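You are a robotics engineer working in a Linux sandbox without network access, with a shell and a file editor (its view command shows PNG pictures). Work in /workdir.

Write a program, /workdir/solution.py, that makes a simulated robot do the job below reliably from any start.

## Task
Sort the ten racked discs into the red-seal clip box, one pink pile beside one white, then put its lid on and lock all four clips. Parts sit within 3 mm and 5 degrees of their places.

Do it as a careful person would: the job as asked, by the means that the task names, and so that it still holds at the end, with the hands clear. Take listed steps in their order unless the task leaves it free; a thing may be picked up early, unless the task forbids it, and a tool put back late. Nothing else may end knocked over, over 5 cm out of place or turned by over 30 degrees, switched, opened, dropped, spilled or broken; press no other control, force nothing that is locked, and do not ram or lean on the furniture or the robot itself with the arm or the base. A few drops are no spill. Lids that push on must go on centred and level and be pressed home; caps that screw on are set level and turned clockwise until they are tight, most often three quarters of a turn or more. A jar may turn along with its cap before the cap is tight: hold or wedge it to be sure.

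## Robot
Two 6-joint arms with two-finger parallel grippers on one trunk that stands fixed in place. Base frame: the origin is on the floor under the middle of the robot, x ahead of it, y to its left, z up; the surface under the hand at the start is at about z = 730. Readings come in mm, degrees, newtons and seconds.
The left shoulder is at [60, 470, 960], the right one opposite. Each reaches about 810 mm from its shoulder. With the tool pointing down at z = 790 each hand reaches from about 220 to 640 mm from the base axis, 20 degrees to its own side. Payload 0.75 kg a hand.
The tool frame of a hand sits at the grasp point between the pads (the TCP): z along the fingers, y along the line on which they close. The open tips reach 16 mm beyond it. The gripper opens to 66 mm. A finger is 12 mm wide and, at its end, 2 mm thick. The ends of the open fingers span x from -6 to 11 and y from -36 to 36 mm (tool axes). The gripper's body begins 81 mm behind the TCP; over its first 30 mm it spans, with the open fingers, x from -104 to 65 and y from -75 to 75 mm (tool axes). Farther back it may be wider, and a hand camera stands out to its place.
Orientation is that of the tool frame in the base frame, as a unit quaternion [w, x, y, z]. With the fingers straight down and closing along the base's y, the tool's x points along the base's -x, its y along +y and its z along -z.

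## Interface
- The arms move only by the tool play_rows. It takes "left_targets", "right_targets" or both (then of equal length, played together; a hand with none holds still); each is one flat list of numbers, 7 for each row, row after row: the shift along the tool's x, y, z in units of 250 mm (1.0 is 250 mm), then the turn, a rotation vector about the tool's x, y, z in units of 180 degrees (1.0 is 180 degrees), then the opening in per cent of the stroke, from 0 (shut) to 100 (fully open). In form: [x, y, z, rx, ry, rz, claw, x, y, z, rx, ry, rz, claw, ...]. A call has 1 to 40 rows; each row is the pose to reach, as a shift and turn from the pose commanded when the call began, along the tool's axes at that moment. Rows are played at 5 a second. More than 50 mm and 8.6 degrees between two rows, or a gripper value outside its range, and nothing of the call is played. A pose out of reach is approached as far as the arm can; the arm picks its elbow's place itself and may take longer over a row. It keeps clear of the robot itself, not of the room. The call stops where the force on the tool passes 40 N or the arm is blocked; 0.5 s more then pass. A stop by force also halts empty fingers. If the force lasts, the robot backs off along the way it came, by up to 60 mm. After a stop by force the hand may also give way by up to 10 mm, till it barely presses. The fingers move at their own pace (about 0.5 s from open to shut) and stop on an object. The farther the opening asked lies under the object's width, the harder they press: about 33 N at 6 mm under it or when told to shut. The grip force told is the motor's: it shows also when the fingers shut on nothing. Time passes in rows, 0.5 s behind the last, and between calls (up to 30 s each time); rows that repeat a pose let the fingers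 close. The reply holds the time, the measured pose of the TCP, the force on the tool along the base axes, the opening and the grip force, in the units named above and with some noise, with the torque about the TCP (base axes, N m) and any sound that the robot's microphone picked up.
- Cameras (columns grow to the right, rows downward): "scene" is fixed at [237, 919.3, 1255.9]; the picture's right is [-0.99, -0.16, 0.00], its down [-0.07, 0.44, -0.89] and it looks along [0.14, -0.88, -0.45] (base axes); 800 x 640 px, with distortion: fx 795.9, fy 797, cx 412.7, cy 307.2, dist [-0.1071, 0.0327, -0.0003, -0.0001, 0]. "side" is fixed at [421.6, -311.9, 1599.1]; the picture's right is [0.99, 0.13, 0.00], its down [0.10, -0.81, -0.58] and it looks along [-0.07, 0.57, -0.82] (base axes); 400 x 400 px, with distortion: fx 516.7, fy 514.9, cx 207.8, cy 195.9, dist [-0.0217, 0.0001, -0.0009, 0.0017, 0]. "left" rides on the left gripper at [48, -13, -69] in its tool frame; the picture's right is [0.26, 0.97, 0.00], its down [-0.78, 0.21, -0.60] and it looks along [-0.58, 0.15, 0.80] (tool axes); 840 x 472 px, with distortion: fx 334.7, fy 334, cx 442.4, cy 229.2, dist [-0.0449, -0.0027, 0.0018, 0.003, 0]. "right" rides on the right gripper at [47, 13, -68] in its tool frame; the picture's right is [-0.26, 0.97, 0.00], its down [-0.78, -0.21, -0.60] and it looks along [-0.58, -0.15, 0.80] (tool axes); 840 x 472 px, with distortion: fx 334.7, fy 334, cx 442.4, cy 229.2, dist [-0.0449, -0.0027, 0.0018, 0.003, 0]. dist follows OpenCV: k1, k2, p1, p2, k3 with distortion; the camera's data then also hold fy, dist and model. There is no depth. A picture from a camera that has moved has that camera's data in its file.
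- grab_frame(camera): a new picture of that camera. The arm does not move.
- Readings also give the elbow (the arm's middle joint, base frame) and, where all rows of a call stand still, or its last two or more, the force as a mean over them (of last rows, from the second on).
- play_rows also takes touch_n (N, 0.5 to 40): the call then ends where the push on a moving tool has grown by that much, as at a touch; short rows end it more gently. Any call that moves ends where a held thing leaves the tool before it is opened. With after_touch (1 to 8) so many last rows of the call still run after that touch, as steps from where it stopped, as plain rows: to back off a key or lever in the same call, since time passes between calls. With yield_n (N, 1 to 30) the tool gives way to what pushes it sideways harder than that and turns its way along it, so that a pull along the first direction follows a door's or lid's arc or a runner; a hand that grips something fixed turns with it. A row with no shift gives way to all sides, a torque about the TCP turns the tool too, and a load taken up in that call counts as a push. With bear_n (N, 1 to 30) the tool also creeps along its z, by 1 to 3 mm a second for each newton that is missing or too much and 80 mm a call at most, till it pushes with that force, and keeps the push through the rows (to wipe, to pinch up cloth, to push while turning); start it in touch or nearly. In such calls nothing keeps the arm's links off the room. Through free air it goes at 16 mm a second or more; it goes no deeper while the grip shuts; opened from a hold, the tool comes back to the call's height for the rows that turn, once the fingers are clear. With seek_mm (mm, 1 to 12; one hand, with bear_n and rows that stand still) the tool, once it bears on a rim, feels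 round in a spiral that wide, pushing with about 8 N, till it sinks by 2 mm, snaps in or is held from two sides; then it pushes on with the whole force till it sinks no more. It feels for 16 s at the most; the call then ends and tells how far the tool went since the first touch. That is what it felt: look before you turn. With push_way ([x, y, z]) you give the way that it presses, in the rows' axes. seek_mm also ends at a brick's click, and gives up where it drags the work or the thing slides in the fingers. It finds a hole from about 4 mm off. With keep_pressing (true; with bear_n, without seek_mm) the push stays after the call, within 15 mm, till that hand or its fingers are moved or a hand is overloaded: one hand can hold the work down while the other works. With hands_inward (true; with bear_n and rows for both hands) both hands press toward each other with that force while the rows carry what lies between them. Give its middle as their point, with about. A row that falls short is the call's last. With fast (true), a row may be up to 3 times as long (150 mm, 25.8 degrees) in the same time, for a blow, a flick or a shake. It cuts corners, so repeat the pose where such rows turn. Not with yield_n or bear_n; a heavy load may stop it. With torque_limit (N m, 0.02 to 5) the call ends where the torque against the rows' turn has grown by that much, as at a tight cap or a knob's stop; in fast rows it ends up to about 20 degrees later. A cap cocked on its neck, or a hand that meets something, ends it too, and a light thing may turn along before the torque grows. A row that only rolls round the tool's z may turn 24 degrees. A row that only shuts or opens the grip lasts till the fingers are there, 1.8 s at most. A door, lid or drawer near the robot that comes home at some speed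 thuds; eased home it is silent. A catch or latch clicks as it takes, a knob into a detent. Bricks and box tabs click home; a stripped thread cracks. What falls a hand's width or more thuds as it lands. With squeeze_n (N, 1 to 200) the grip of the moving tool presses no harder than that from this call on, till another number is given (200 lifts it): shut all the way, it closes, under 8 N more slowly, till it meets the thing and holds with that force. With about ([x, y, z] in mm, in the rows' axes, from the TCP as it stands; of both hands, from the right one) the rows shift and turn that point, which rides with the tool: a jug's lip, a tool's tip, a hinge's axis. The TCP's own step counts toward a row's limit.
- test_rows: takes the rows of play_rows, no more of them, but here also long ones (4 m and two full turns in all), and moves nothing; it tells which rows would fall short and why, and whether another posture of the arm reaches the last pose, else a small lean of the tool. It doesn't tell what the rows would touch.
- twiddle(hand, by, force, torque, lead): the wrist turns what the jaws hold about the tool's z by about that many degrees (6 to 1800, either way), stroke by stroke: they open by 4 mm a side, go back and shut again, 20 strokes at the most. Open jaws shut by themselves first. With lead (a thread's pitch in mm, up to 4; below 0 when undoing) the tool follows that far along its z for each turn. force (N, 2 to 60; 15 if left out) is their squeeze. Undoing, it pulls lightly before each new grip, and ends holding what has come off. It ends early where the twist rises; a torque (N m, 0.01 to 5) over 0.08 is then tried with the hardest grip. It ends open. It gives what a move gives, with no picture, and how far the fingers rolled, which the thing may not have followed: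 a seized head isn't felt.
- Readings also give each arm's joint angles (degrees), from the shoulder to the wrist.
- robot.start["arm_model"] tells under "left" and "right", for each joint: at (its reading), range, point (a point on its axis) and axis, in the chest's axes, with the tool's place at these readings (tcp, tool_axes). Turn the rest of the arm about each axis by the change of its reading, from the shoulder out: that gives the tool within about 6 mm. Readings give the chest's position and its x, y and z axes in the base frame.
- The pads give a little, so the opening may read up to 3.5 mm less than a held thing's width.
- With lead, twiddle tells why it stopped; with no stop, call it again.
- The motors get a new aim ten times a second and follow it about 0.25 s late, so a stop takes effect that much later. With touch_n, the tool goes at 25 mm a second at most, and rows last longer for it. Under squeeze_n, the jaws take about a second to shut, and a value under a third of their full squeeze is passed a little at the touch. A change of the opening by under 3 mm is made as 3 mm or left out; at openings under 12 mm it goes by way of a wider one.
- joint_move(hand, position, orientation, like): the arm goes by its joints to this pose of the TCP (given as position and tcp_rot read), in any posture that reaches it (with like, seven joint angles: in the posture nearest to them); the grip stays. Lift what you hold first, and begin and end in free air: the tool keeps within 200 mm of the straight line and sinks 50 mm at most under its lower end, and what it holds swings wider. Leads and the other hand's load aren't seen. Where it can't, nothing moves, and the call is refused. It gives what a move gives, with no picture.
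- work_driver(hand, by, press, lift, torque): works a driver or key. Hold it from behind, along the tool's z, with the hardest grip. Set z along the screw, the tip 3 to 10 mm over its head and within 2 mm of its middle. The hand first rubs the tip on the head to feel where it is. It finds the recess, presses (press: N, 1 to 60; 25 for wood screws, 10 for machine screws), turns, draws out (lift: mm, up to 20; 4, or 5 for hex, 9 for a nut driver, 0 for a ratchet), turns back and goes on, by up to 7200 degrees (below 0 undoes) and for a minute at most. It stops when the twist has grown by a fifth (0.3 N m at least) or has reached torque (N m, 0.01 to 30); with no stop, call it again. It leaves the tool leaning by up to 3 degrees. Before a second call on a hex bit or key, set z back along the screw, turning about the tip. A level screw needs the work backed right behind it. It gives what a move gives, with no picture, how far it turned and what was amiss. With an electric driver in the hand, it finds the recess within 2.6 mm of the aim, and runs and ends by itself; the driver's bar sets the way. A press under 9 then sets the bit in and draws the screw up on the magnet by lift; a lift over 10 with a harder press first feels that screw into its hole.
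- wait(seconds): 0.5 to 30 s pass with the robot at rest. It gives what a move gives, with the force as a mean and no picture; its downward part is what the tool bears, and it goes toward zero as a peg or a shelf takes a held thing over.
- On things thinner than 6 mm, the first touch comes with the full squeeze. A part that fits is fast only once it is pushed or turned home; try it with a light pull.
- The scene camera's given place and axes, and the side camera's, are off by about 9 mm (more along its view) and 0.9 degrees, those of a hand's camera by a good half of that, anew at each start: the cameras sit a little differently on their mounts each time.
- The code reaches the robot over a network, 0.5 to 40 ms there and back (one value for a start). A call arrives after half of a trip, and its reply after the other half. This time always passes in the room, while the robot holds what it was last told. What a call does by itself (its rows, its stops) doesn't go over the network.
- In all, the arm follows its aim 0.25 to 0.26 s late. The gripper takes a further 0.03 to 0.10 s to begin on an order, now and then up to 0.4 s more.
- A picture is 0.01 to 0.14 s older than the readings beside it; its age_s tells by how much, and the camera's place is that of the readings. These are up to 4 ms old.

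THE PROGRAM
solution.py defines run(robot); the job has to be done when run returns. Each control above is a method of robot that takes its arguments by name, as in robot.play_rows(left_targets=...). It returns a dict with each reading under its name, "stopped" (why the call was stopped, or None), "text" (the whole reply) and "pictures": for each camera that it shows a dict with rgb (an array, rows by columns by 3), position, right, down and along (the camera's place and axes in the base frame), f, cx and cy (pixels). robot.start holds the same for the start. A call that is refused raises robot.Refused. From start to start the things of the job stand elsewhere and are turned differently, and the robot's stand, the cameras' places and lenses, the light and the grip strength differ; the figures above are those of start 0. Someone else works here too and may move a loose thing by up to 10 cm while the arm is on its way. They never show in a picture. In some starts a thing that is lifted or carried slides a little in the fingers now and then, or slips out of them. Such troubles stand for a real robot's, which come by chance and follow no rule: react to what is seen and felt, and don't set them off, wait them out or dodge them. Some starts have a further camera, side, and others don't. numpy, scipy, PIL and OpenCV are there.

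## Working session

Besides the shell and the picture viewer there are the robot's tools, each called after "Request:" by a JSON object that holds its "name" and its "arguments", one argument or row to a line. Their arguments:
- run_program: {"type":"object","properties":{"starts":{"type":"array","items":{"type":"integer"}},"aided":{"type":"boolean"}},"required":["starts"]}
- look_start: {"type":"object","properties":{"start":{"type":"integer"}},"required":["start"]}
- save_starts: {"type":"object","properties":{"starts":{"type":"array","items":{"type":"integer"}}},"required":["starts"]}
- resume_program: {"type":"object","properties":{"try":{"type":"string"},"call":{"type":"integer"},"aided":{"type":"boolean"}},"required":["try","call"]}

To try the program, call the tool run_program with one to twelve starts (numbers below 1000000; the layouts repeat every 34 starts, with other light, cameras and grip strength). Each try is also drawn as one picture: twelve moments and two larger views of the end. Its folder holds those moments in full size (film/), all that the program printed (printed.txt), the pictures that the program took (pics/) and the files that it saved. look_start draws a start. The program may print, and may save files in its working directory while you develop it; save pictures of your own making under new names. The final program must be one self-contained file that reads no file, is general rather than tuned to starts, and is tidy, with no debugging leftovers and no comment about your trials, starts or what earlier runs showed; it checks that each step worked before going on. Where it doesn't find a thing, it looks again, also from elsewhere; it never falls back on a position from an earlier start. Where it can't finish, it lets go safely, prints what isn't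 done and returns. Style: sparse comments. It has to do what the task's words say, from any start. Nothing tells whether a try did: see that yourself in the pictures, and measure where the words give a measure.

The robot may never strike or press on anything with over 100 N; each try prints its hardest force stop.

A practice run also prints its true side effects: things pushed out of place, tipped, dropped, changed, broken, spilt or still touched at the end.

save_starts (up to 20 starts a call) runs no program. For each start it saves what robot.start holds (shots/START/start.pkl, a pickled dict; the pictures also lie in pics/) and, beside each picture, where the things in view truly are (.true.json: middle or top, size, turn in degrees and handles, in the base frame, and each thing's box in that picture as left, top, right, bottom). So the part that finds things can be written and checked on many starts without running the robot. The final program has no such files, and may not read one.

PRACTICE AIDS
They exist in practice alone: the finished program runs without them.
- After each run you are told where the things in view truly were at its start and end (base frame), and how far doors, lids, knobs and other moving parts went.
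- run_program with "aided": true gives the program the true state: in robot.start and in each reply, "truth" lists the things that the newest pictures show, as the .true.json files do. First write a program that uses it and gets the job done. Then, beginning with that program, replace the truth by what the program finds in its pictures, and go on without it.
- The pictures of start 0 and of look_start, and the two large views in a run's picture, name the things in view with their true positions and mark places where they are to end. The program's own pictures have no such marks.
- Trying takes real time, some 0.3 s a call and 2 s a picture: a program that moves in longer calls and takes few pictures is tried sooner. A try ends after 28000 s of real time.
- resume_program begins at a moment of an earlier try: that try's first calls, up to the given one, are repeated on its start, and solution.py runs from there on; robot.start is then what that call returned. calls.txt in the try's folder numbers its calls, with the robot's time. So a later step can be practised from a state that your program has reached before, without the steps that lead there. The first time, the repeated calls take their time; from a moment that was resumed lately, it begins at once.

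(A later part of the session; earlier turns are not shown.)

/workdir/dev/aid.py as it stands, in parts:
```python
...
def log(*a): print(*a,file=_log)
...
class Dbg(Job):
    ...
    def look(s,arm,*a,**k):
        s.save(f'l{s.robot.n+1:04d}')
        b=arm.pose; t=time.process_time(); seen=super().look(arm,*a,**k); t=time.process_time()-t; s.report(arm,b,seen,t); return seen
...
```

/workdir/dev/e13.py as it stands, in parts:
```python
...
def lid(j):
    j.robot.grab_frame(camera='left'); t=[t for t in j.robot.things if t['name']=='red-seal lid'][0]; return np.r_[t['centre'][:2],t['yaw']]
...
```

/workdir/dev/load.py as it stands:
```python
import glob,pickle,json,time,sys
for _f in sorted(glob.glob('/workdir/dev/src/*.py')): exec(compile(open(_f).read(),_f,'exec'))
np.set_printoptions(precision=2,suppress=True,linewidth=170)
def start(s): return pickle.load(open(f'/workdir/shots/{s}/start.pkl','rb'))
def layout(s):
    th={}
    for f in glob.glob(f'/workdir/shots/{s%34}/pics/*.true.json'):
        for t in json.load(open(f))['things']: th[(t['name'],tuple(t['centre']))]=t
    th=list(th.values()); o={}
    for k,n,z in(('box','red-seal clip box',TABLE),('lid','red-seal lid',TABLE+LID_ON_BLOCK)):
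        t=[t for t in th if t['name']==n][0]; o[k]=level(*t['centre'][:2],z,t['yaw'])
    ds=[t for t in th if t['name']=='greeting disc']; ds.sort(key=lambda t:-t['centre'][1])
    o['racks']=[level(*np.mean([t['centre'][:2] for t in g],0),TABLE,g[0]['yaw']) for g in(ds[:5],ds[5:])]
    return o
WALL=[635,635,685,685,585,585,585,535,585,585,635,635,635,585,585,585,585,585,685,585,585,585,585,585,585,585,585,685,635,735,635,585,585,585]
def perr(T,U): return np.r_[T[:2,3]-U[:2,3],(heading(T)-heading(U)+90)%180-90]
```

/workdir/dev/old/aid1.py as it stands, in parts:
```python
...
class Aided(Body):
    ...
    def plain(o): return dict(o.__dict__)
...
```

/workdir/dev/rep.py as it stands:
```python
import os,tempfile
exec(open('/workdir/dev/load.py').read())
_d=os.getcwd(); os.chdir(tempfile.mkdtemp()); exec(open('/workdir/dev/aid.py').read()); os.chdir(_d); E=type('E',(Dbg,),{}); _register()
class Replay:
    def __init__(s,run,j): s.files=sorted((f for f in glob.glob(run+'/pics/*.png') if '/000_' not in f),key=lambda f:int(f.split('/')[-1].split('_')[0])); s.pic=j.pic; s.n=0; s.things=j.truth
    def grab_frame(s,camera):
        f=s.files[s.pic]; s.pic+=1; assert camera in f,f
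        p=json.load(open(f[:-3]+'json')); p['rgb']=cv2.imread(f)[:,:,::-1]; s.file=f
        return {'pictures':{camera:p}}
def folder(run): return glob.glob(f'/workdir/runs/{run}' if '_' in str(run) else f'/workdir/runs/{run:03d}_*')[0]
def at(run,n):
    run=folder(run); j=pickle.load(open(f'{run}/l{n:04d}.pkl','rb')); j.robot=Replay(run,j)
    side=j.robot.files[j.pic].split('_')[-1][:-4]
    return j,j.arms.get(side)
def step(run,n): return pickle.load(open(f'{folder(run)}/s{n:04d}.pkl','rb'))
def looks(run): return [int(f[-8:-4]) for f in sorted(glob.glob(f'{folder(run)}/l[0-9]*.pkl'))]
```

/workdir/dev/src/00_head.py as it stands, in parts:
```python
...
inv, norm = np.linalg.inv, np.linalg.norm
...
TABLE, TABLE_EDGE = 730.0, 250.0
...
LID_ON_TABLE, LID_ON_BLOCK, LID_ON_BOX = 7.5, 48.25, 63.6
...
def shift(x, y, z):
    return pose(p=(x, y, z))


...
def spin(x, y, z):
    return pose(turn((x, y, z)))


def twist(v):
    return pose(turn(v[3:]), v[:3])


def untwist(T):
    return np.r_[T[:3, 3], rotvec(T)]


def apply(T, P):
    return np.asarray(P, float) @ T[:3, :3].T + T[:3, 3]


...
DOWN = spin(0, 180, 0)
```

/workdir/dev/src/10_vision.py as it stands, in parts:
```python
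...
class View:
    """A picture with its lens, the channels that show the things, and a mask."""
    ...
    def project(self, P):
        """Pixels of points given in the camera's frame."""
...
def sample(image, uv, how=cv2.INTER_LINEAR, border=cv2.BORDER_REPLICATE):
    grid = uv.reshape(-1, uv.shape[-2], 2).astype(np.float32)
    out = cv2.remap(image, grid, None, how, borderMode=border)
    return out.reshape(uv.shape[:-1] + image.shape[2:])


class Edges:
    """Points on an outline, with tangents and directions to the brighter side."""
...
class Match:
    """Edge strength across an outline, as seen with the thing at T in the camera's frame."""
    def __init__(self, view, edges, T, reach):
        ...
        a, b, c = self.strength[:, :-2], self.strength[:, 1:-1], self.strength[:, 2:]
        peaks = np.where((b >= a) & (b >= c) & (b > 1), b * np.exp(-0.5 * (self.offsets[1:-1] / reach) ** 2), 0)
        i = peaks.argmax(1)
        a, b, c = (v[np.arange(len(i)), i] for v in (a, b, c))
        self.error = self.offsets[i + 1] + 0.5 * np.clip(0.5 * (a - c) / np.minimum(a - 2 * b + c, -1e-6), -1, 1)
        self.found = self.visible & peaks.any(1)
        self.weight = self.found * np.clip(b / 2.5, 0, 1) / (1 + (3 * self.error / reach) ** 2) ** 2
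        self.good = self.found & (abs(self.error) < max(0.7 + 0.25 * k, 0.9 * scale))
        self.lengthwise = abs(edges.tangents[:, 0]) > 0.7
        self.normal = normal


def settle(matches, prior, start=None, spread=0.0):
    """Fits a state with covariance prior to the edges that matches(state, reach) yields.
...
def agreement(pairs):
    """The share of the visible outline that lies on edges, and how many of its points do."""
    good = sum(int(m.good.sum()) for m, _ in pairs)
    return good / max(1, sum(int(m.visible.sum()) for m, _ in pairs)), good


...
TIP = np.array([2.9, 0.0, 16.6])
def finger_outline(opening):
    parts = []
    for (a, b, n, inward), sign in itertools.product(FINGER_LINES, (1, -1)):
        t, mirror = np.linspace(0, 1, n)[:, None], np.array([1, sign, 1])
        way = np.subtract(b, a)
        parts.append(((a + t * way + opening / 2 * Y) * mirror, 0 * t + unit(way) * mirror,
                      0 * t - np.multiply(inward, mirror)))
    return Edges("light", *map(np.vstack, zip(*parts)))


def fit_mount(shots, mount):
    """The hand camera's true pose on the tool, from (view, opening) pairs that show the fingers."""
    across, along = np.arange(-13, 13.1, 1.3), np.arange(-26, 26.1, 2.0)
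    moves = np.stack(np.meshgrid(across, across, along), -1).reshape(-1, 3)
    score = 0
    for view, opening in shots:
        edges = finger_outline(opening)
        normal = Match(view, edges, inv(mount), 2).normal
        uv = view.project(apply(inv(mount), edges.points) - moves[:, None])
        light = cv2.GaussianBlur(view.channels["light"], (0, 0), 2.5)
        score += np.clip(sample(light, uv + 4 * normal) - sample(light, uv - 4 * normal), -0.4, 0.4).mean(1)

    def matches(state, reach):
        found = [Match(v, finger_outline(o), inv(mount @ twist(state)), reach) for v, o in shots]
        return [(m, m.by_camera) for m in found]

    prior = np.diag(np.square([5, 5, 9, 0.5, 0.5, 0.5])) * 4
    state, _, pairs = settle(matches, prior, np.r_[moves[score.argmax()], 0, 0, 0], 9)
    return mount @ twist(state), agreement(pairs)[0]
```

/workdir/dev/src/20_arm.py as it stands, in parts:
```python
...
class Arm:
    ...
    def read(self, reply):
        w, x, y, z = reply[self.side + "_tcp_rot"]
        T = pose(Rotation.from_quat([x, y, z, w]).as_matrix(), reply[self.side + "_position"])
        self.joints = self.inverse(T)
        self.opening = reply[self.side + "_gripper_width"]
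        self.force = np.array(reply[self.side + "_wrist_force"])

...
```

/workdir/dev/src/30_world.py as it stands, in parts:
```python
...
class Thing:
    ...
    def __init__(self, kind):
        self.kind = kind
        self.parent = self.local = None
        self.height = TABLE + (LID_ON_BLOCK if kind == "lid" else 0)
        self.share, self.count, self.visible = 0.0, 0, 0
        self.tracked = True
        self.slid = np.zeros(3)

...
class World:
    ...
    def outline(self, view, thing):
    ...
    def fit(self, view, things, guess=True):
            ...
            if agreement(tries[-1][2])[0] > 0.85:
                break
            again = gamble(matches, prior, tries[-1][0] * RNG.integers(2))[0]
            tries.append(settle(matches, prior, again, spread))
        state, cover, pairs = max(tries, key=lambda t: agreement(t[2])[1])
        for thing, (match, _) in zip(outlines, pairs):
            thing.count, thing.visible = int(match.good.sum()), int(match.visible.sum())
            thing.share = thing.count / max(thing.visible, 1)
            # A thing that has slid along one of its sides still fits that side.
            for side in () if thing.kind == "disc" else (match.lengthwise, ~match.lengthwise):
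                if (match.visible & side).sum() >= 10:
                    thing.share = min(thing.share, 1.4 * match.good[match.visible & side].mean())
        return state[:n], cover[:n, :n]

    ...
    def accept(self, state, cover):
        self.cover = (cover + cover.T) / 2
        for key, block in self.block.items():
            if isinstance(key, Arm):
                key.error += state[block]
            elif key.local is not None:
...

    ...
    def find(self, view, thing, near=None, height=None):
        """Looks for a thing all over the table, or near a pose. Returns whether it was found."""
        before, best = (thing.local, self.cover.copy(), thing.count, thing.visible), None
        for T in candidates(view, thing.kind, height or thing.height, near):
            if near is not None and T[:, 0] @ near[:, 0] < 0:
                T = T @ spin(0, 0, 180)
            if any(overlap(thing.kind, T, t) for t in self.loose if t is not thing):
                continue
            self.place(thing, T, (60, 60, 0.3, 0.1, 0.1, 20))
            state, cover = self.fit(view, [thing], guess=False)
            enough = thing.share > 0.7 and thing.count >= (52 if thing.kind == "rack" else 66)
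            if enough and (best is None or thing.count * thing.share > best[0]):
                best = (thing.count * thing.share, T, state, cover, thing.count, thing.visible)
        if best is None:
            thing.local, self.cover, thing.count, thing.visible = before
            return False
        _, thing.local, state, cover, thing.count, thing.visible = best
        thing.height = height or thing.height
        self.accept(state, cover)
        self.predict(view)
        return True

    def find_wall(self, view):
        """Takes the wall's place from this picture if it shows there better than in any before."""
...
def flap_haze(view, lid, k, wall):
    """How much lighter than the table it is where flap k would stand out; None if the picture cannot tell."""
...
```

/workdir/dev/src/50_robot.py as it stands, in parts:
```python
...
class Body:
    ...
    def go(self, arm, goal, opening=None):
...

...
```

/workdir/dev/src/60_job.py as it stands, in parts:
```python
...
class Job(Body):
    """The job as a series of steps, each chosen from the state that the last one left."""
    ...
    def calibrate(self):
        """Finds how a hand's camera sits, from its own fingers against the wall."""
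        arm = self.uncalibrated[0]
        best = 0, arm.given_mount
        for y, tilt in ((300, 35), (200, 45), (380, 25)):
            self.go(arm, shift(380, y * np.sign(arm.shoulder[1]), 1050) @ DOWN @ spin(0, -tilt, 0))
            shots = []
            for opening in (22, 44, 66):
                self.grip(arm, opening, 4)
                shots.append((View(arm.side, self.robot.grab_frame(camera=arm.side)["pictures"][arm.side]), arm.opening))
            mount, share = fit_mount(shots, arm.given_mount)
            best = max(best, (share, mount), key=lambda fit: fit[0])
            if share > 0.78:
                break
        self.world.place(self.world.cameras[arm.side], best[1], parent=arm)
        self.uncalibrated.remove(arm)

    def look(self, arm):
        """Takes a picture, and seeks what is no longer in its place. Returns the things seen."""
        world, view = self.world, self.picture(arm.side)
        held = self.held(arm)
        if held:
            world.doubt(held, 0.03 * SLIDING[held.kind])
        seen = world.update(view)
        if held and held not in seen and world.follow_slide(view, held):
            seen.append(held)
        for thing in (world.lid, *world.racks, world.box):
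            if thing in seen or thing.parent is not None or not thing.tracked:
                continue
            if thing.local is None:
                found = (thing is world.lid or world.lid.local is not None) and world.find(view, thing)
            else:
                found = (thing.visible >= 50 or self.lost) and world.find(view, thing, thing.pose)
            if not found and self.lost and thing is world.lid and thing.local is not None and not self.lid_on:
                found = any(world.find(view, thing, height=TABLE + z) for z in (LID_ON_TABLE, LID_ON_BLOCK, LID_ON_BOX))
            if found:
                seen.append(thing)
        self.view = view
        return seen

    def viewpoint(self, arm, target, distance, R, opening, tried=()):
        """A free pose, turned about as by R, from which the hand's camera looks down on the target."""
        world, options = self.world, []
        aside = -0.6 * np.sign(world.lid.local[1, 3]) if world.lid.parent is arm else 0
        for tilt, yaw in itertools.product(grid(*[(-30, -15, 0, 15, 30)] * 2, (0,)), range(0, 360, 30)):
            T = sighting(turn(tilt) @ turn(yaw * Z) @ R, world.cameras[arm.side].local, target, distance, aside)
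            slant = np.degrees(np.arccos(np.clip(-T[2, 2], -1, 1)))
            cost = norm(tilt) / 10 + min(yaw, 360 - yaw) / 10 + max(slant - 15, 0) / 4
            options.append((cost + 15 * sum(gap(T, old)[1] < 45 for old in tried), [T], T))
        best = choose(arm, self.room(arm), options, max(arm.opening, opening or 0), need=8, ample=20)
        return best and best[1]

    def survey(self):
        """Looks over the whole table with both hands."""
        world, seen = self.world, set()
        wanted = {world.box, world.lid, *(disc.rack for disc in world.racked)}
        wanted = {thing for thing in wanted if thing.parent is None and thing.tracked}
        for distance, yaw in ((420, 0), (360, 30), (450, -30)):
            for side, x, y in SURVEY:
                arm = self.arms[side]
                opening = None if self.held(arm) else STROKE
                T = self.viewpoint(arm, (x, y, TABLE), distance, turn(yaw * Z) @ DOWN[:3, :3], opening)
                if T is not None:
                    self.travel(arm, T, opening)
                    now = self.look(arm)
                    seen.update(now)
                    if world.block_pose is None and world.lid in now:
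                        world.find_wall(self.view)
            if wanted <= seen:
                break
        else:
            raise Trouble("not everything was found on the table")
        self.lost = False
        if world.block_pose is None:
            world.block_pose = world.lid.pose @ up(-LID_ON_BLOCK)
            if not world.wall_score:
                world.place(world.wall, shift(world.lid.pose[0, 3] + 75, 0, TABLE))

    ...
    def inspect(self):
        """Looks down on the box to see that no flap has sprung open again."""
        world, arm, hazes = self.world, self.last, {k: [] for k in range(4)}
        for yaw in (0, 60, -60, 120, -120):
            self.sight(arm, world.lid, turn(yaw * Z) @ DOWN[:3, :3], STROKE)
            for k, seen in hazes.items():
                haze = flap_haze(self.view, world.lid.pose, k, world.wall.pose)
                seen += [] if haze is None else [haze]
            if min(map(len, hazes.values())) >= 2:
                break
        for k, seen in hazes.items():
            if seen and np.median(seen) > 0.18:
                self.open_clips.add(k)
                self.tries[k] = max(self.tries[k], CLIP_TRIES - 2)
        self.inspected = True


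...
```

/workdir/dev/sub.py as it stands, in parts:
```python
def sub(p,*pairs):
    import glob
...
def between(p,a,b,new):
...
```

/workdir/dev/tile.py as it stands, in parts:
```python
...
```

View /workdir/dev/m.png

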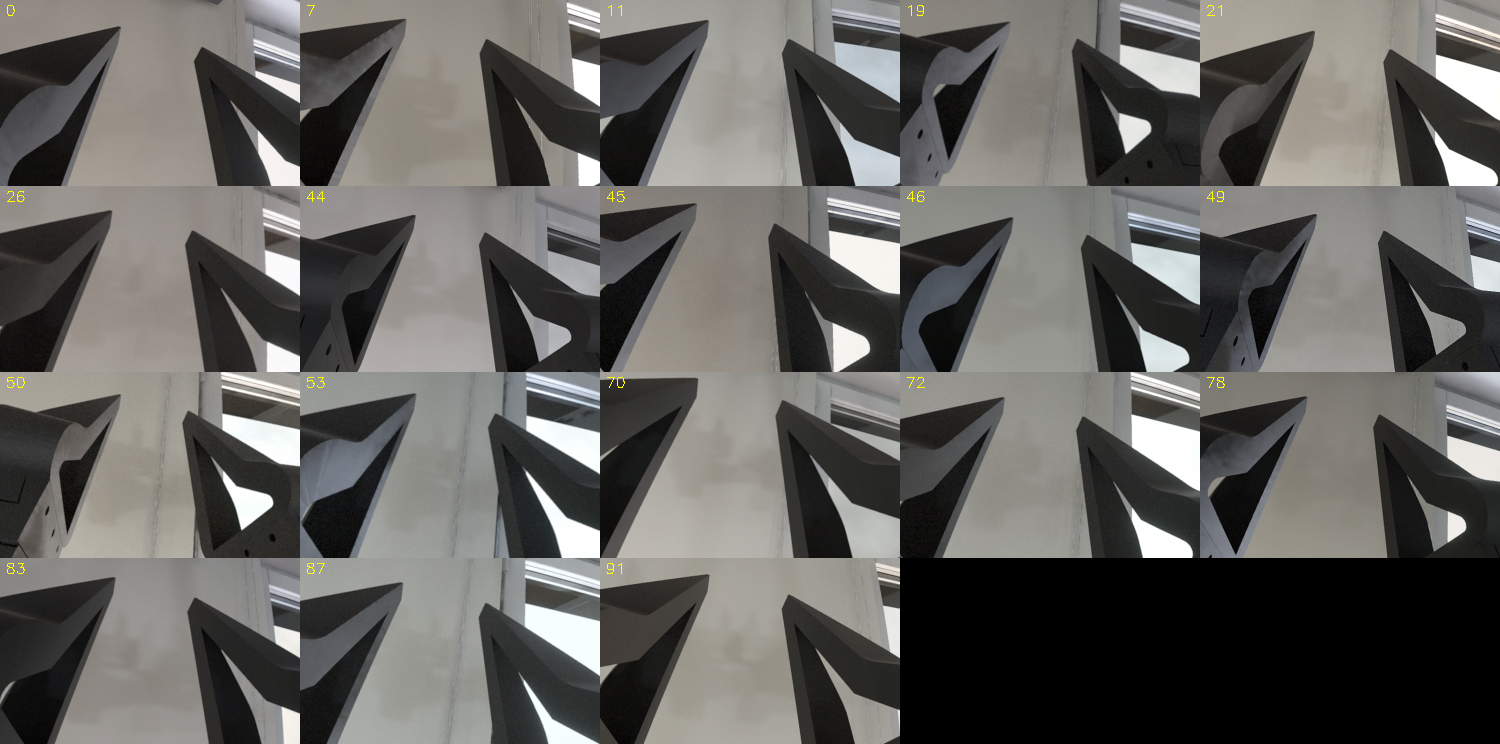

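```bash
cd /workdir; cat > dev/t_mount4.py <<'EOF'
exec(open('/workdir/dev/load.py').read())
data=pickle.load(open('/workdir/dev/mounts.pkl','rb'))
def load(fs):
    S=[]
    for f,op in zip(fs,(22,44,66)):
        p=json.load(open(f[:-3]+'json')); p['rgb']=cv2.imread(f)[:,:,::-1]; S.append((View('left',p),op))
    return S
def fo(o,ch):
    e=finger_outline(o); e.channel=ch; return e
def fit2(shots, mount, ch='any',cap=0.15):
    across, along = np.arange(-13, 13.1, 1.0), np.arange(-26, 26.1, 2.0)
    moves = np.stack(np.meshgrid(across, across, along), -1).reshape(-1, 3)
    score = 0
    for view, opening in shots:
        edges = finger_outline(opening)
        normal = Match(view, edges, inv(mount), 2).normal
        uv = view.project(apply(inv(mount), edges.points) - moves[:, None])
        light = cv2.GaussianBlur(view.channels["light"], (0, 0), 1.5)
        a,b,c=(sample(light, uv + k * normal) for k in (-4,4,16))
        score += (np.clip(b-a, -cap, cap)-np.clip(abs(c-b),0,cap)).mean(1)
    def matches(state, reach):
        found = [Match(v, fo(o,ch), inv(mount @ twist(state)), reach) for v, o in shots]
        return [(m, m.by_camera) for m in found]
    prior = np.diag(np.square([5, 5, 9, 0.5, 0.5, 0.5])) * 4
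    res=[]
    for k in range(4):
        i=score.argmax(); sc=score[i]; score[norm((moves-moves[i])/(1,1,2),axis=1)<2.1]=-9
        state, _, pairs = settle(matches, prior, np.r_[moves[i], 0, 0, 0])
        res.append((agreement(pairs)[0],sc,state))
    return res
for (s,side),(fs,g,M) in data.items():
    S=load(fs); t=time.time(); r=fit2(S,g)
    old=untwist(inv(g)@M)
    tip=lambda st: apply(g@twist(st)@inv(M),TIP)-TIP
    print(s,side[0],'%.1fs'%(time.time()-t),' | '.join(f'{a:.2f} s{sc:.2f} {tip(st).round(1)}' for a,sc,st in r))
EOF
python3 dev/t_mount4.py
```

```text
0 l 0.5s 1.00 s0.39 [-0.  0.  0.] | 1.00 s0.31 [0. 0. 0.] | 1.00 s0.27 [0. 0. 0.] | 1.00 s0.24 [0. 0. 0.]
0 r 0.4s 1.00 s0.40 [-0. -0.  0.] | 1.00 s0.37 [ 0. -0.  0.] | 1.00 s0.36 [-0.  0.  0.] | 1.00 s0.29 [-0. -0.  0.]
7 l 0.4s 1.00 s0.40 [-0.  0.  0.] | 1.00 s0.35 [-0.  0.  0.] | 1.00 s0.32 [0. 0. 0.] | 1.00 s0.25 [-0.  0.  0.]
7 r 0.4s 1.00 s0.41 [-0.  0. -0.] | 1.00 s0.36 [-0.  0.  0.] | 1.00 s0.31 [-0.  0.  0.] | 1.00 s0.29 [-0.  0.  0.]
11 l 0.4s 1.00 s0.37 [-0.  0.  0.] | 1.00 s0.35 [-0.  0.  0.] | 1.00 s0.26 [-0.  0.  0.] | 1.00 s0.22 [-0.  0.  0.]
11 r 0.4s 0.97 s0.42 [-0.  0.  0.] | 0.98 s0.40 [ 0. -0.  0.] | 0.97 s0.38 [ 0.  0. -0.] | 0.98 s0.32 [-0. -0.  0.]
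19 l 0.4s 0.99 s0.38 [ 2.7 -2.5 -8.2] | 0.99 s0.36 [ 2.7 -2.5 -8.2] | 0.99 s0.33 [ 2.7 -2.5 -8.2] | 0.99 s0.25 [ 2.7 -2.5 -8.2]
19 r 0.4s 1.00 s0.40 [-0.  0.  0.] | 1.00 s0.35 [-0.  0.  0.] | 1.00 s0.34 [-0. -0.  0.] | 1.00 s0.26 [-0.  -0.   0.1]
21 l 0.4s 0.97 s0.38 [-0.  0.  0.] | 0.97 s0.32 [-0.  0.  0.] | 0.97 s0.31 [-0.  0.  0.] | 0.97 s0.23 [0. 0. 0.]
21 r 0.5s 1.00 s0.37 [0. 0. 0.] | 1.00 s0.32 [-0.  0.  0.] | 1.00 s0.28 [-0. -0.  0.] | 1.00 s0.25 [ 0. -0. -0.]
26 l 0.4s 0.97 s0.38 [0. 0. 0.] | 0.97 s0.33 [0. 0. 0.] | 0.97 s0.29 [0. 0. 0.] | 0.97 s0.26 [0. 0. 0.]
26 r 0.4s 0.99 s0.39 [-0. -0.  0.] | 0.99 s0.34 [-0. -0.  0.] | 0.99 s0.32 [-0. -0. -0.] | 0.99 s0.26 [-0. -0.  0.]
44 l 0.4s 0.96 s0.40 [ 0.  0. -0.] | 0.96 s0.39 [ 0.  0. -0.] | 0.96 s0.34 [ 0.  0. -0.] | 0.96 s0.27 [-0. -0.  0.]
44 r 0.4s 1.00 s0.40 [-0.  0.  0.] | 1.00 s0.34 [-0.  0.  0.] | 1.00 s0.33 [-0. -0.  0.] | 1.00 s0.26 [-0.  -0.   0.1]
45 l 0.4s 1.00 s0.39 [ 3.8 -1.9 -7. ] | 1.00 s0.36 [ 3.8 -1.9 -7. ] | 1.00 s0.26 [ 3.8 -1.9 -7. ] | 1.00 s0.25 [ 3.8 -1.9 -7. ]
45 r 0.4s 1.00 s0.42 [0. 0. 0.] | 1.00 s0.37 [0. 0. 0.] | 1.00 s0.32 [0. 0. 0.] | 1.00 s0.27 [ 0. -0.  0.]
46 l 0.4s 0.96 s0.38 [-0.  0.  0.] | 0.96 s0.35 [-0.  0.  0.] | 0.98 s0.30 [ 0.6  0.3 -1.8] | 0.96 s0.24 [-0.  0.  0.]
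46 r 0.5s 1.00 s0.42 [-0. -0. -0.] | 1.00 s0.39 [-0.  0. -0.] | 1.00 s0.30 [-0.  0.  0.] | 1.00 s0.29 [-0.  0. -0.]
49 l 0.6s 1.00 s0.41 [-0.  0.  0.] | 1.00 s0.39 [-0.  0.  0.] | 1.00 s0.37 [0. 0. 0.] | 1.00 s0.31 [0. 0. 0.]
49 r 0.5s 0.96 s0.41 [-0. -0.  0.] | 0.96 s0.39 [-0. -0.  0.] | 0.96 s0.37 [-0. -0.  0.] | 0.96 s0.29 [-0. -0.  0.]
50 l 0.4s 0.96 s0.35 [0. 0. 0.] | 0.96 s0.33 [0. 0. 0.] | 0.96 s0.29 [-0.  0.  0.] | 0.74 s0.28 [ 1.6  0.3 -4.4]
50 r 0.5s 0.99 s0.39 [ 0.  0. -0.] | 0.99 s0.31 [-0. -0. -0.] | 0.99 s0.30 [-0. -0. -0.] | 0.99 s0.23 [-0. -0.  0.]
53 l 0.5s 0.97 s0.34 [-0.  0.  0.] | 0.97 s0.27 [-0.  0.  0.] | 0.97 s0.24 [-0.  0.  0.] | 0.53 s0.19 [-0.9 -0.6 -9. ]
53 r 0.4s 1.00 s0.38 [-0.  0.  0.] | 1.00 s0.33 [-0.  0.  0.] | 1.00 s0.29 [ 0. -0. -0.] | 1.00 s0.25 [-0.  0.  0.]
70 l 0.4s 1.00 s0.33 [-0.  0. -0.] | 1.00 s0.30 [-0.  0. -0.] | 0.98 s0.21 [ 0.8  0.  -2.5] | 0.74 s0.19 [-2.9  2.5  6.9]
70 r 0.4s 1.00 s0.38 [ 0.  0. -0.] | 1.00 s0.37 [ 0.  0. -0.] | 1.00 s0.26 [ 0. -0. -0.] | 1.00 s0.21 [-0.  0.  0.]
72 l 0.4s 1.00 s0.40 [-0.  0.  0.] | 1.00 s0.35 [-0.  0.  0.] | 1.00 s0.27 [-0.  0.  0.] | 1.00 s0.27 [-0.  0.  0.]
72 r 0.4s 0.99 s0.41 [-0.  0.  0.] | 0.99 s0.35 [-0.  0.  0.] | 0.99 s0.33 [-0.  0.  0.] | 0.99 s0.27 [-0.  0.  0.]
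78 l 0.5s 1.00 s0.39 [ 2.6 -2.7 -7.9] | 1.00 s0.37 [ 2.6 -2.7 -7.9] | 1.00 s0.32 [ 2.6 -2.7 -7.9] | 1.00 s0.27 [ 2.6 -2.7 -7.9]
78 r 0.4s 1.00 s0.40 [-0.  0.  0.] | 1.00 s0.35 [-0.  0.  0.] | 1.00 s0.31 [-0.  0.  0.] | 1.00 s0.27 [-0.  0.  0.]
83 l 0.6s 0.99 s0.37 [0. 0. 0.] | 0.99 s0.33 [ 0.  0. -0.] | 0.99 s0.31 [ 0.  0. -0.] | 0.99 s0.24 [ 0.  0. -0.]
83 r 0.4s 1.00 s0.38 [ 0. -0.  0.] | 1.00 s0.36 [-0. -0.  0.] | 1.00 s0.34 [ 0. -0.  0.] | 1.00 s0.25 [-0. -0.  0.]
87 l 0.4s 1.00 s0.36 [-0.  0.  0.] | 1.00 s0.31 [-0.  0.  0.] | 1.00 s0.27 [-0.  0.  0.] | 0.69 s0.20 [ 1.8 -0.  -4.8]
87 r 0.5s 1.00 s0.41 [ 0.  0. -0.] | 1.00 s0.34 [ 0. -0. -0.] | 1.00 s0.34 [ 0. -0.  0.] | 1.00 s0.25 [ 0. -0.  0.]
91 l 0.5s 1.00 s0.40 [ 0.  0. -0.] | 1.00 s0.35 [ 0.  0. -0.] | 1.00 s0.31 [ 0. -0. -0.] | 1.00 s0.26 [ 0.  0. -0.]
91 r 0.4s 0.93 s0.39 [ 0. -0. -0.] | 0.96 s0.37 [-0.  0.  0.] | 0.98 s0.34 [-0.  0.  0.] | 0.98 s0.26 [-0.  0.  0.]
```

```bash
cd /workdir; cat dev/sub.py; cat > /tmp/p.py <<'EOF'
exec(open('/workdir/dev/sub.py').read())
sub('10',('''    return Edges("light", *map(np.vstack, zip(*parts)))


def fit_mount''','''    return Edges("any", *map(np.vstack, zip(*parts)))


def fit_mount'''),
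('np.arange(-13, 13.1, 1.3), np.arange(-26','np.arange(-13, 13.1, 1.0), np.arange(-26'),
('''        light = cv2.GaussianBlur(view.channels["light"], (0, 0), 2.5)
        score += np.clip(sample(light, uv + 4 * normal) - sample(light, uv - 4 * normal), -0.4, 0.4).mean(1)
''','''        light = cv2.GaussianBlur(view.channels["light"], (0, 0), 1.5)
        # A finger's face may shine nearly as bright as the wall, so beyond a true edge the picture has to be plain.
        inside, outside, beyond = (sample(light, uv + k * normal) for k in (-4, 4, 16))
        score += (np.clip(outside - inside, -0.15, 0.15) - np.minimum(abs(beyond - outside), 0.15)).mean(1)
'''),
('np.r_[moves[score.argmax()], 0, 0, 0], 9)','np.r_[moves[score.argmax()], 0, 0, 0])'))
sub('60',('''        for y, tilt in ((300, 35), (200, 45), (380, 25)):
            self.go(arm, shift(380, y * np.sign(arm.shoulder[1]), 1050) @ DOWN @ spin(0, -tilt, 0))''',
'''        for y, tilt, roll in ((300, 35, 0), (200, 45, 30), (380, 25, -30)):
            self.go(arm, shift(380, y * np.sign(arm.shoulder[1]), 1050) @ DOWN @ spin(0, -tilt, 0) @ spin(0, 0, roll))'''),
('if share > 0.78:','if share > 0.92:'))
EOF
python3 /tmp/p.py; awk '/== #[45][0-9][0-9] lock/,0' runs/058_start70/log.txt | sed 's/!\?r0:[0-9/]* //; s/!\?r1:[0-9/]* //' | cut -c1-200 | tail -75; cat dev/clipaid.py
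```

```text
def sub(p,*pairs):
    import glob
    p=glob.glob('/workdir/dev/src/'+p+'*')[0] if p[0].isdigit() else '/workdir/dev/'+p
    s=open(p).read()
    for a,b in pairs:
        assert a in s,(p,a)
        s=s.replace(a,b)
    open(p,'w').write(s)
def between(p,a,b,new):
    import glob
    p=glob.glob('/workdir/dev/src/'+p+'*')[0] if p[0].isdigit() else '/workdir/dev/'+p
    s=open(p).read(); i=s.index(a); j=s.index(b,i) if b else len(s)
    open(p,'w').write(s[:i]+new+s[j:])
== #527 lock_clip t=744 wall=686,120,0.6,s13 
  #529 l t0.1 o60.7 corr[-0.1  0.5 -0.6] lid:87/87 Elid[ 5.  -0.9  0.2]
  #533 l t0.1 o60.7 corr[-0.   0.1 -0.2] lid:83/83 Elid[ 4.9 -0.8  0.2]
   #538 play_rows None ['heard: click']
  #541 l t0.1 o45.8 corr[-0.1 -0.1 -0.3] lid:82/82 Elid[ 4.3 -0.3  0.3]
== #541 lock_clip t=770 wall=686,120,0.6,s13 
  #543 l t0.1 o60.7 corr[ 0.3 -0.2  0.1] lid:60/61 Elid[4.1 0.  0.3]
  #545 l t0.1 o60.7 corr[ 0. -0.  0.] lid:54/55 Elid[4.1 0.1 0.2]
   #551 play_rows None ['heard: click']
  #554 l t0.1 o44.0 corr[-0.1  0.2 -0.2] lid:54/55 Elid[ 3.   1.3 -0.1]
== #554 lock_clip t=795 wall=686,120,0.6,s13 
  #556 l t0.1 o60.9 corr[ 0.2  0.5 -0.5] lid:89/90 Elid[ 3.6  1.2 -0.1]
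  #560 l t0.1 o60.9 corr[ 0.1  0.1 -0.2] lid:79/83 Elid[ 3.9  1.3 -0.1]
   #563 play_rows None ['heard: click']
  #566 l t0.1 o45.3 corr[ 0.1  0.1 -0.3] lid:76/80 Elid[4.6 0.2 0.1]
== #566 lock_clip t=818 wall=686,120,0.6,s13 
  #569 r t0.1 o61.4 corr[ 0.  -1.1 -2.6] lid:85/85 Elid[ 3.9 -0.7  0.1]
  #572 r t0.1 o61.4 corr[-0.1 -0.2 -0.4] lid:76/76 Elid[ 3.7 -0.8  0.1]
   #575 play_rows None ['heard: click']
  #578 r t0.1 o45.3 corr[ 0.3 -0.4 -0.4] lid:90/93 Elid[ 4.3 -1.4  0.3]
== #578 inspect t=845 wall=686,120,0.6,s13 
  #580 r t0.1 o66.0 corr[ 0.1 -0.7 -1. ] lid:149/149 Elid[ 4.5 -1.3  0.1]
  #582 r t0.1 o66.0 corr[-0.   0.5  0.1] lid:144/144 Elid[ 4.6 -1.3  0.1]
  #584 r t0.1 o66.0 corr[-0.3 -0.6 -0.2] lid:135/135 Elid[ 4.8 -1.1  0.1]
  #586 r t0.1 o66.0 corr[-0.3 -0.3 -0.6] lid:120/121 Elid[ 4.8 -1.2  0.1]
  #588 r t0.1 o66.0 corr[-0.1 -0.2 -0.6] lid:143/147 Elid[ 4.9 -1.2  0.1]
== #588 lock_clip t=868 wall=686,120,0.6,s13 
  #591 l t0.1 o61.4 corr[-0.1  0.  -0.5] lid:87/87 Elid[ 5.  -1.   0.1]
  #595 l t0.1 o61.4 corr[-0.1  0.  -0.3] lid:84/85 Elid[ 5.  -1.   0.1]
  #606 l t0.1 o39.6 corr[ 0.1  0.2 -0.1] lid:79/79 Elid[ 4.5 -0.3 -0.3]
TROUBLE a clip did not click
== #607 lock_clip t=907 wall=686,120,0.6,s13 
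  #609 l t0.1 o51.5 corr[-0.1  0.2 -0.3] lid:83/84 Elid[ 4.5 -0.2 -0.4]
  #612 l t0.1 o51.5 corr[-0.1  0.1 -0.1] lid:82/82 Elid[ 4.5 -0.2 -0.4]
  #623 l t0.1 o28.8 corr[-0.1 -0.1 -0.1] lid:76/76 Elid[ 5.  -1.   0.3]
TROUBLE a clip did not click
== #624 inspect t=934 wall=686,120,0.6,s13 
  #626 l t0.1 o66.0 corr[-0.1 -0.5  0. ] lid:153/153 Elid[ 4.4 -0.4  0.3]
  #628 l t0.1 o66.0 corr[0.2 0.2 0.2] lid:120/132 Elid[ 4.4 -0.5  0.2]
  #630 l t0.1 o66.0 corr[-0.3  0.2 -0.3] lid:129/137 Elid[ 4.5 -0.4  0.2]
  #632 l t0.1 o66.0 corr[0.4 0.2 0.1] lid:139/139 Elid[ 4.5 -0.3  0.2]
  #635 l t0.1 o66.0 corr[-0.4  0.2 -0.3] lid:131/131 Elid[ 4.5 -0.2  0.2]
def flaps(j): return ' '.join(f"{t['name'][8:11]}{t['now']:.1f}" for t in j.robot.things if 'dot' in t['name'])
def state(j,arm,k,what):
    rep=j.robot.last
    v=j.picture(arm.side); mark(v,j.world,f'v{j.robot.n:04d}'); w=j.world
    F=inv(w.lid.pose@spin(0,0,90*k)@shift(HINGE[k%2],0,0))@arm.pose
    tips=sorted((apply(F,TIP+s*arm.opening/2*Y) for s in(1,-1)),key=lambda p:p[0])
    log(f'  #{j.robot.n}',what,f"o{arm.opening:.1f} g{rep[arm.side+'_grasp_force']:.0f} f{arm.force@(w.lid.pose@spin(0,0,90*k))[:3,:3]} in{tips[0][::2]} out{tips[1][::2]} roll{np.degrees(np.arcsin(-F[0,2])):.1f}",flaps(j),[(t['centre'],t['tilt']) for t in j.robot.things if t['name'].startswith('red-seal')])
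```

```bash
cd /workdir; cat > dev/t_haze2.py <<'EOF'
exec(open('/workdir/dev/rep.py').read())
import re
for run in sys.argv[1:]:
    L=open(f'/workdir/runs/{run}/log.txt').read()
    for blk in L.split('== ')[1:]:
        if ' inspect' not in blk.split('\n')[0]: continue
        print(run,blk.split('\n')[0][:20])
        for n in re.findall(r'\n  #(\d+) [lr] ',blk):
            j,a=at(run,int(n)); Job.look(j,a); w=j.world
            print('  ',n,[None if (h:=flap_haze(j.view,w.lid.pose,k,w.wall.pose)) is None else round(float(h),2) for k in range(4)])
EOF
python3 dev/t_haze2.py 058_start70 058_start83 058_start87 058_start91; R=runs/058_start70; python3 dev/tile.py 0.75 2 0.9 $R/v0580.jpg $R/v0582.jpg $R/v0584.jpg $R/v0586.jpg
```

```text
058_start70 #578 inspect t=845 w
   580 [None, None, None, None]
   582 [-0.83, None, -0.06, None]
   584 [None, None, 0.05, -0.06]
   586 [-0.6, None, None, None]
   588 [None, 0.2, 0.06, None]
058_start70 #624 inspect t=934 w
   626 [None, None, None, -0.61]
   628 [None, -0.02, None, None]
   630 [None, -0.14, 0.06, None]
   632 [None, -0.0, None, None]
   635 [None, -0.0, None, None]
058_start83 #538 inspect t=702 w
   540 [-0.12, -0.88, None, -0.15]
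   542 [None, -0.17, None, None]
   544 [0.06, None, None, -0.01]
   546 [None, None, None, 0.01]
   549 [-0.0, None, None, -0.07]
058_start87 #475 inspect t=649 w
   477 [None, -0.14, -0.04, -0.06]
   479 [None, None, None, 0.02]
   481 [None, 0.0, None, -0.2]
   483 [None, None, None, -0.01]
   485 [None, -0.05, -0.05, None]
058_start91 #473 inspect t=649 w
   475 [-0.09, 0.04, None, None]
   477 [None, None, 0.3, None]
   479 [None, -0.09, -0.08, None]
   481 [0.02, None, None, None]
   484 [-0.02, -0.01, None, None]
```

View /workdir/dev/m.png

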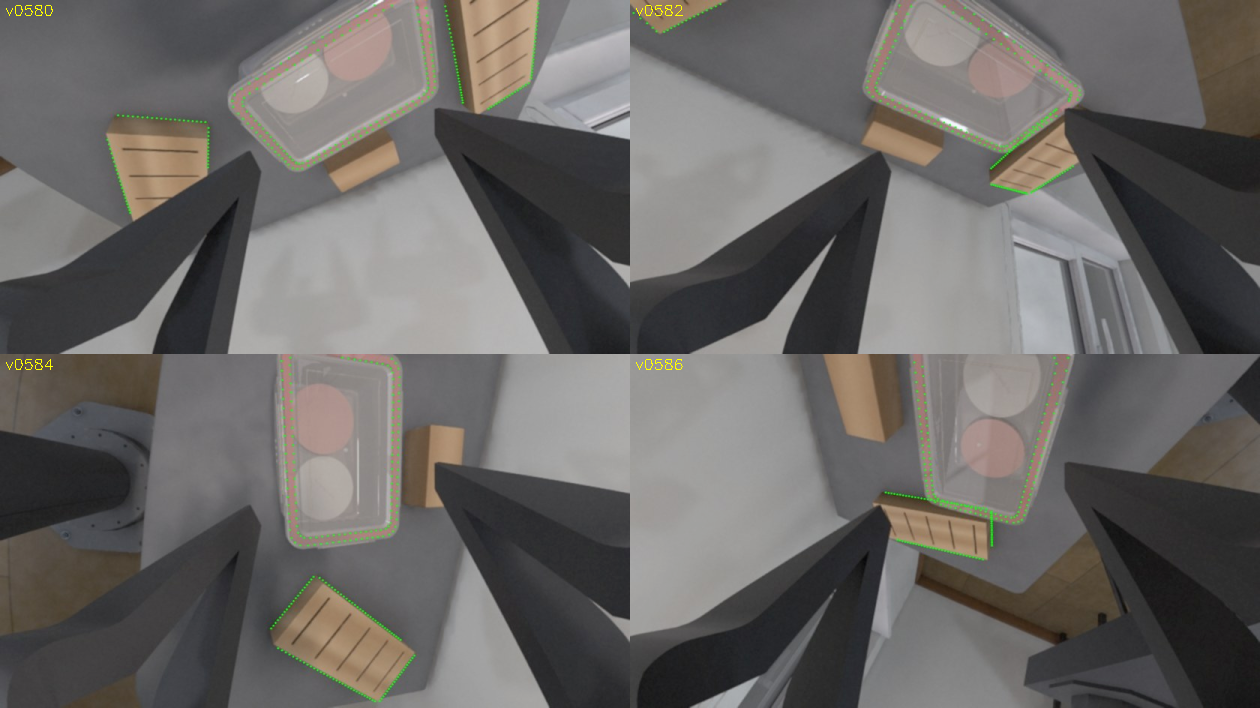

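```bash
cd /workdir; cat > dev/t_rack.py <<'EOF'
exec(open('/workdir/dev/rep.py').read())
def sides(j,t):
    v=j.view; w=j.world; e=w.outline(v,t); m=Match(v,e,inv(v.pose)@t.pose,2); b=m.strength.max(1)
    k=np.round(np.degrees(np.arctan2(e.tangents[:,1],e.tangents[:,0]))/90).astype(int)%4
    return [round(float(np.median(b[m.visible&(k==i)])),1) if (m.visible&(k==i)).sum()>=6 else None for i in range(4)]
for run in sys.argv[1:]:
    for n in looks(run)[:6]:
        j,a=at(run,n); seen=Job.look(j,a)
        print(run,n,'floor%.3f'%j.view.floor['wood'],[(i,t.count,t.visible,sides(j,t)) for i,t in enumerate(j.world.racks) if t in seen])
EOF
python3 dev/t_rack.py 058_start72 058_start70 058_start78 058_start83 058_start87 058_start91 | cut -c1-170
```

```text
058_start72 19 floor0.034 [(0, 72, 74, [None, 2.9, 3.9, 3.7])]
058_start72 21 floor0.034 [(0, 60, 64, [None, 3.2, 4.0, 3.8]), (1, 52, 67, [3.5, 0.3, None, 4.3])]
058_start72 23 floor0.037 [(0, 39, 39, [None, 3.0, 3.9, 3.8])]
058_start72 25 floor0.037 [(0, 68, 69, [None, 2.9, 3.9, 3.7])]
058_start72 28 floor0.038 [(0, 32, 32, [3.2, None, None, 4.5])]
058_start72 30 floor0.038 [(0, 51, 51, [3.1, 2.2, None, 4.3])]
058_start70 19 floor0.027 [(0, 84, 85, [None, 4.1, 4.4, 4.2])]
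058_start70 21 floor0.025 [(0, 24, 25, [None, None, 5.2, 5.1]), (1, 54, 54, [None, 5.0, 4.6, None])]
058_start70 23 floor0.027 [(1, 60, 71, [None, 4.4, 4.5, 4.3])]
058_start70 25 floor0.027 [(0, 84, 84, [None, 4.0, 5.2, 4.3])]
058_start70 28 floor0.030 [(0, 46, 46, [None, None, 4.7, 5.3]), (1, 70, 70, [None, 4.1, 4.1, 4.4])]
058_start70 30 floor0.029 [(0, 37, 37, [None, None, 5.1, 5.3]), (1, 42, 42, [None, 3.7, 4.4, 4.1])]
058_start78 19 floor0.027 [(0, 74, 74, [None, 3.8, 4.6, 5.4])]
058_start78 21 floor0.028 [(0, 65, 65, [None, 4.0, 4.2, 5.9])]
058_start78 23 floor0.029 [(0, 47, 47, [None, 3.4, 5.4, 6.1]), (1, 61, 61, [None, 3.6, 4.4, 3.7])]
058_start78 25 floor0.028 [(0, 61, 61, [None, 3.7, 5.3, 5.4]), (1, 51, 51, [None, 4.3, 4.1, 4.1])]
058_start78 28 floor0.035 [(1, 84, 85, [None, 3.2, 3.6, 3.3])]
058_start78 30 floor0.032 [(0, 40, 43, [2.5, None, None, 4.9]), (1, 78, 79, [None, 3.7, 3.6, 3.4])]
058_start83 19 floor0.028 [(0, 72, 72, [4.2, 4.1, None, 4.8])]
058_start83 21 floor0.027 [(0, 60, 68, [4.1, 4.2, None, 5.8])]
058_start83 23 floor0.027 [(0, 74, 100, [4.3, 4.3, 4.5, 0.9]), (1, 84, 84, [None, 4.1, 3.7, 4.1])]
058_start83 25 floor0.029 [(0, 84, 85, [4.0, 4.0, 4.0, 5.0]), (1, 46, 46, [None, 3.9, 3.7, 3.8])]
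058_start83 28 floor0.028 [(1, 71, 73, [None, 4.1, 4.7, 4.7])]
058_start83 30 floor0.028 [(0, 26, 35, [4.5, 4.5, None, 0.7]), (1, 80, 81, [None, 4.1, 4.3, 4.8])]
058_start87 19 floor0.033 []
058_start87 21 floor0.031 [(0, 62, 63, [3.7, 3.5, None, 4.0])]
058_start87 23 floor0.033 [(0, 71, 75, [None, 3.2, 3.6, 3.7])]
058_start87 25 floor0.033 [(0, 68, 68, [None, 3.1, 3.6, 3.5])]
058_start87 28 floor0.031 [(0, 21, 21, [5.2, None, None, None]), (1, 74, 76, [None, 3.8, 3.6, 3.7])]
058_start87 30 floor0.032 [(0, 40, 41, [3.5, 3.7, None, 5.2]), (1, 43, 43, [None, 4.3, 4.2, None])]
058_start91 19 floor0.028 [(0, 80, 86, [4.3, 3.9, 5.1, 5.6])]
058_start91 21 floor0.028 []
058_start91 23 floor0.029 [(0, 56, 74, [None, 2.1, 4.6, 5.8]), (1, 66, 68, [None, 3.9, 3.3, 3.7])]
058_start91 25 floor0.028 [(0, 51, 61, [None, 2.4, 4.5, 5.5]), (1, 54, 54, [None, 5.3, 5.2, 3.8])]
058_start91 28 floor0.039 [(1, 54, 54, [None, 3.0, None, 3.2])]
058_start91 30 floor0.041 [(0, 46, 48, [3.2, 3.0, None, 4.4]), (1, 84, 85, [None, 2.8, 3.6, 2.8])]
```

```bash
cd /workdir; cat > /tmp/p.py <<'EOF'
exec(open('/workdir/dev/sub.py').read())
sub('10',('''        self.lengthwise = abs(edges.tangents[:, 0]) > 0.7
        self.normal = normal
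''','''        self.side = np.rint(np.arctan2(edges.tangents[:, 1], edges.tangents[:, 0]) / (np.pi / 2)) % 4
        self.normal = normal

    def weakest(self, groups):
        """The least share of good points among the groups that are well in view."""
        parts = [self.good[self.visible & (groups == group)] for group in set(groups)]
        return min((part.mean() for part in parts if len(part) >= 10), default=1.0)
'''))
sub('30',('''            # A thing that has slid along one of its sides still fits that side.
            for side in () if thing.kind == "disc" else (match.lengthwise, ~match.lengthwise):
                if (match.visible & side).sum() >= 10:
                    thing.share = min(thing.share, 1.4 * match.good[match.visible & side].mean())
''','''            thing.weakest = match.weakest(match.side)
            if thing.kind != "disc":
                # A thing that has slid along one of its sides still fits that side.
                thing.share = min(thing.share, 1.4 * match.weakest(match.side % 2))
'''),
('''        self.share, self.count, self.visible = 0.0, 0, 0
        self.tracked''','''        self.share = self.weakest = 0.0
        self.count = self.visible = self.misses = 0
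        self.tracked'''),
('''            enough = thing.share > 0.7 and thing.count >= (52 if thing.kind == "rack" else 66)
            if enough and (best''','''            enough = thing.count >= 52 and thing.weakest > 0.55 if thing.kind == "rack" else thing.count >= 66
            if enough and thing.share > 0.7 and (best'''),
('''        thing.height = height or thing.height
        self.accept(state, cover)
''','''        thing.height = height or thing.height
        for disc in self.racked:
            if disc.rack is thing and near is None:
                disc.red = disc.weight = 0.0
        self.accept(state, cover)
'''))
between('60','''        for thing in (world.lid, *world.racks, world.box):
            if thing in seen or''','''    def viewpoint(''','''        for thing in (world.lid, *world.racks, world.box):
            if thing.parent is None and thing.tracked:
                if thing not in seen and self.seek(view, thing):
                    seen.append(thing)
                thing.misses = 0 if thing in seen else thing.misses + (thing.visible >= 40)
        self.view = view
        return seen

    def seek(self, view, thing):
        """Looks for a thing near its last place and, in a survey, all over the table."""
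        world = self.world
        if thing.local is None:
            return (thing is world.lid or world.lid.local is not None) and world.find(view, thing)
        if (thing.visible >= 50 or self.lost) and world.find(view, thing, thing.pose):
            return True
        if self.lost and thing is world.lid and not self.lid_on:
            return any(world.find(view, thing, height=TABLE + z) for z in (LID_ON_TABLE, LID_ON_BLOCK, LID_ON_BOX))
        return self.lost and thing.misses >= 2 and world.find(view, thing)

''')
sub('60',('            if wanted <= seen:','            if all(thing in seen and thing.misses < 2 for thing in wanted):'),
('''            if seen and np.median(seen) > 0.18:''','''            if sum(haze > 0.18 for haze in seen) >= max(2, len(seen) / 2):'''))
EOF
python3 /tmp/p.py; cat dev/smoke.py | head -70; cat dev/t_search.py | head -40
```

```text
# smoke.py START... : runs solution.py against perfect kinematics with the vision stubbed out
import sys,os,tempfile,pickle,glob,json,numpy as np,time
L={}; exec(open('/workdir/dev/load.py').read(),L)
src=open('/workdir/solution.py').read()
class Refused(Exception): pass
def trial(s,wall=None,quiet=False):
    os.chdir(tempfile.mkdtemp()); G={'__name__':'<run_path>'}; exec(compile(src,'solution.py','exec'),G); g=type('g',(),{k:staticmethod(v) if callable(v) and not isinstance(v,type) else v for k,v in G.items() if not k.startswith('__')})
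    lay=L['layout'](s); st=L['start'](s)
    class Robot:
        def __init__(r):
            r.start=dict(st); r.start.setdefault('text',''); r.Refused=Refused; r.n=0; r.rows=0; r.job=None
            r.k={h:g.Arm(h,st) for h in g.SIDES}; r.T={h:a.forward(a.joints) for h,a in r.k.items()}; r.o={h:66. for h in g.SIDES}
        def reply(r,text=''):
            r.n+=1; o={'text':text,'stopped':None,'time_s':r.rows/5}
            for h,T in r.T.items():
                k=r.k[h]; q=k.inverse(T); assert (q>g.JOINT_LOW-12).all() and (q<g.JOINT_HIGH+8).all(),(h,q); T=k.forward(q+k.lags(q).mean(0))
                x,y,z,w=g.Rotation.from_matrix(T[:3,:3]).as_quat(); o.update({h+'_tcp_rot':[w,x,y,z],h+'_position':T[:3,3],h+'_gripper_width':r.o[h],h+'_wrist_force':[0,0,0]})
            return o
        def play_rows(r,left_targets=None,right_targets=None,**k):
            text=''
            for h,v in(('left',left_targets),('right',right_targets)):
                if v is None: continue
                v=np.reshape(v,(-1,7)); assert 1<=len(v)<=40; r.rows+=len(v)+2.5; Ts=[r.T[h]]+[r.T[h]@g.twist(np.r_[x[:3]*250,x[3:6]*180]) for x in v]
                for a,b in zip(Ts,Ts[1:]): d,an=g.gap(a,b); assert d<50 and an<8.6,(d,an)
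                j=r.job; r.T[h]=Ts[-1]; lo=0.3 if j.world.racked and not getattr(j,'skip',0) or j.world.current else 15
                r.o[h]=max(v[-1,6]*.66,lo)
                if r.T[h][2,3]<(815 if j.lid_on else 830): text='heard: click' if j.lid_on else 'heard: snap'
            return r.reply(text)
        def joint_move(r,hand,position,orientation):
            w,x,y,z=orientation; r.T[hand]=g.pose(g.Rotation.from_quat([x,y,z,w]).as_matrix(),position); return r.reply()
        def wait(r,seconds): return r.reply()
        def grab_frame(r,camera):
            p=dict(st['pictures'][camera]); p['rgb']=p['rgb'][:40,:40]; r.n+=1; return {'pictures':{camera:p},'text':'','stopped':None}
    r=Robot(); init=g.Body.__init__
    def new_init(j,robot): init(j,robot); r.job=j
    g.Body.__init__=new_init
    def update(w,view,things=None):
        if w.lid.local is None:
            w.place(w.box,lay['box']); w.place(w.lid,lay['lid'])
            for a,b in zip(w.racks,lay['racks']): w.place(a,b)
            for i,d in enumerate(w.racked): d.weight=1; d.red=.2*(i%5 in(0,2,3))
        ts=[t for t in w.things if t.local is not None and t.tracked]
        for t in ts: t.count=t.visible=99; t.share=1
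        return ts
    g.World.update=update; G['fit_mount']=lambda shots,m:(m,1); g.World.find_wall=lambda w,v:(w.place(w.wall,g.shift(wall or L['WALL'][s%34],0,730)),setattr(w,'wall_score',9)); G['flap_haze']=lambda *a:0.
    if 'mark' in G: G['mark']=lambda *a:None
    t=time.time(); G['run'](r); j=r.job
    print(s,'calls',r.n,f't={r.rows/5:.0f} cpu={time.time()-t:.0f}',j.counts,j.lid_on,list(j.open_clips),[t.slid[:2].round() for t in j.world.loose if t.slid.any()],flush=True)
    return j
if __name__=='__main__':
    for a in sys.argv[1:]:
        a=[int(x) for x in a.split(':')]; trial(*a)
exec(open('/workdir/dev/load.py').read())
for s in range(int(sys.argv[1]),int(sys.argv[2])):
    st=start(s); L=layout(s); arms={h:Arm(h,st) for h in SIDES}; w=World(arms); out=[]
    t0=time.time()
    for cam in('scene','side'):
        v=View(cam,st['pictures'][cam]); w.predict(v); out.append('|')
        for th,Ts in((w.racks[0],L['racks']),(w.box,[L['box']]),(w.lid,[L['lid']])):
            f=w.search(v,th); ok=lambda c,T:norm(perr(c[2],T)[:2])<45 and abs(perr(c[2],T)[2])<5
            for T in Ts:
                g=[c for c in f if ok(c,T)]; out.append(f'{g[0][0]:3d}/{g[0][1]:.2f}' if g else '  ----  ')
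            b=[c for c in f if not any(ok(c,T) for T in Ts)]
            out.append(f'({b[0][0]:3d}/{b[0][1]:.2f})' if b else '(        )')
    print(f'{s:2d}',*out,round(time.time()-t0,1))
```

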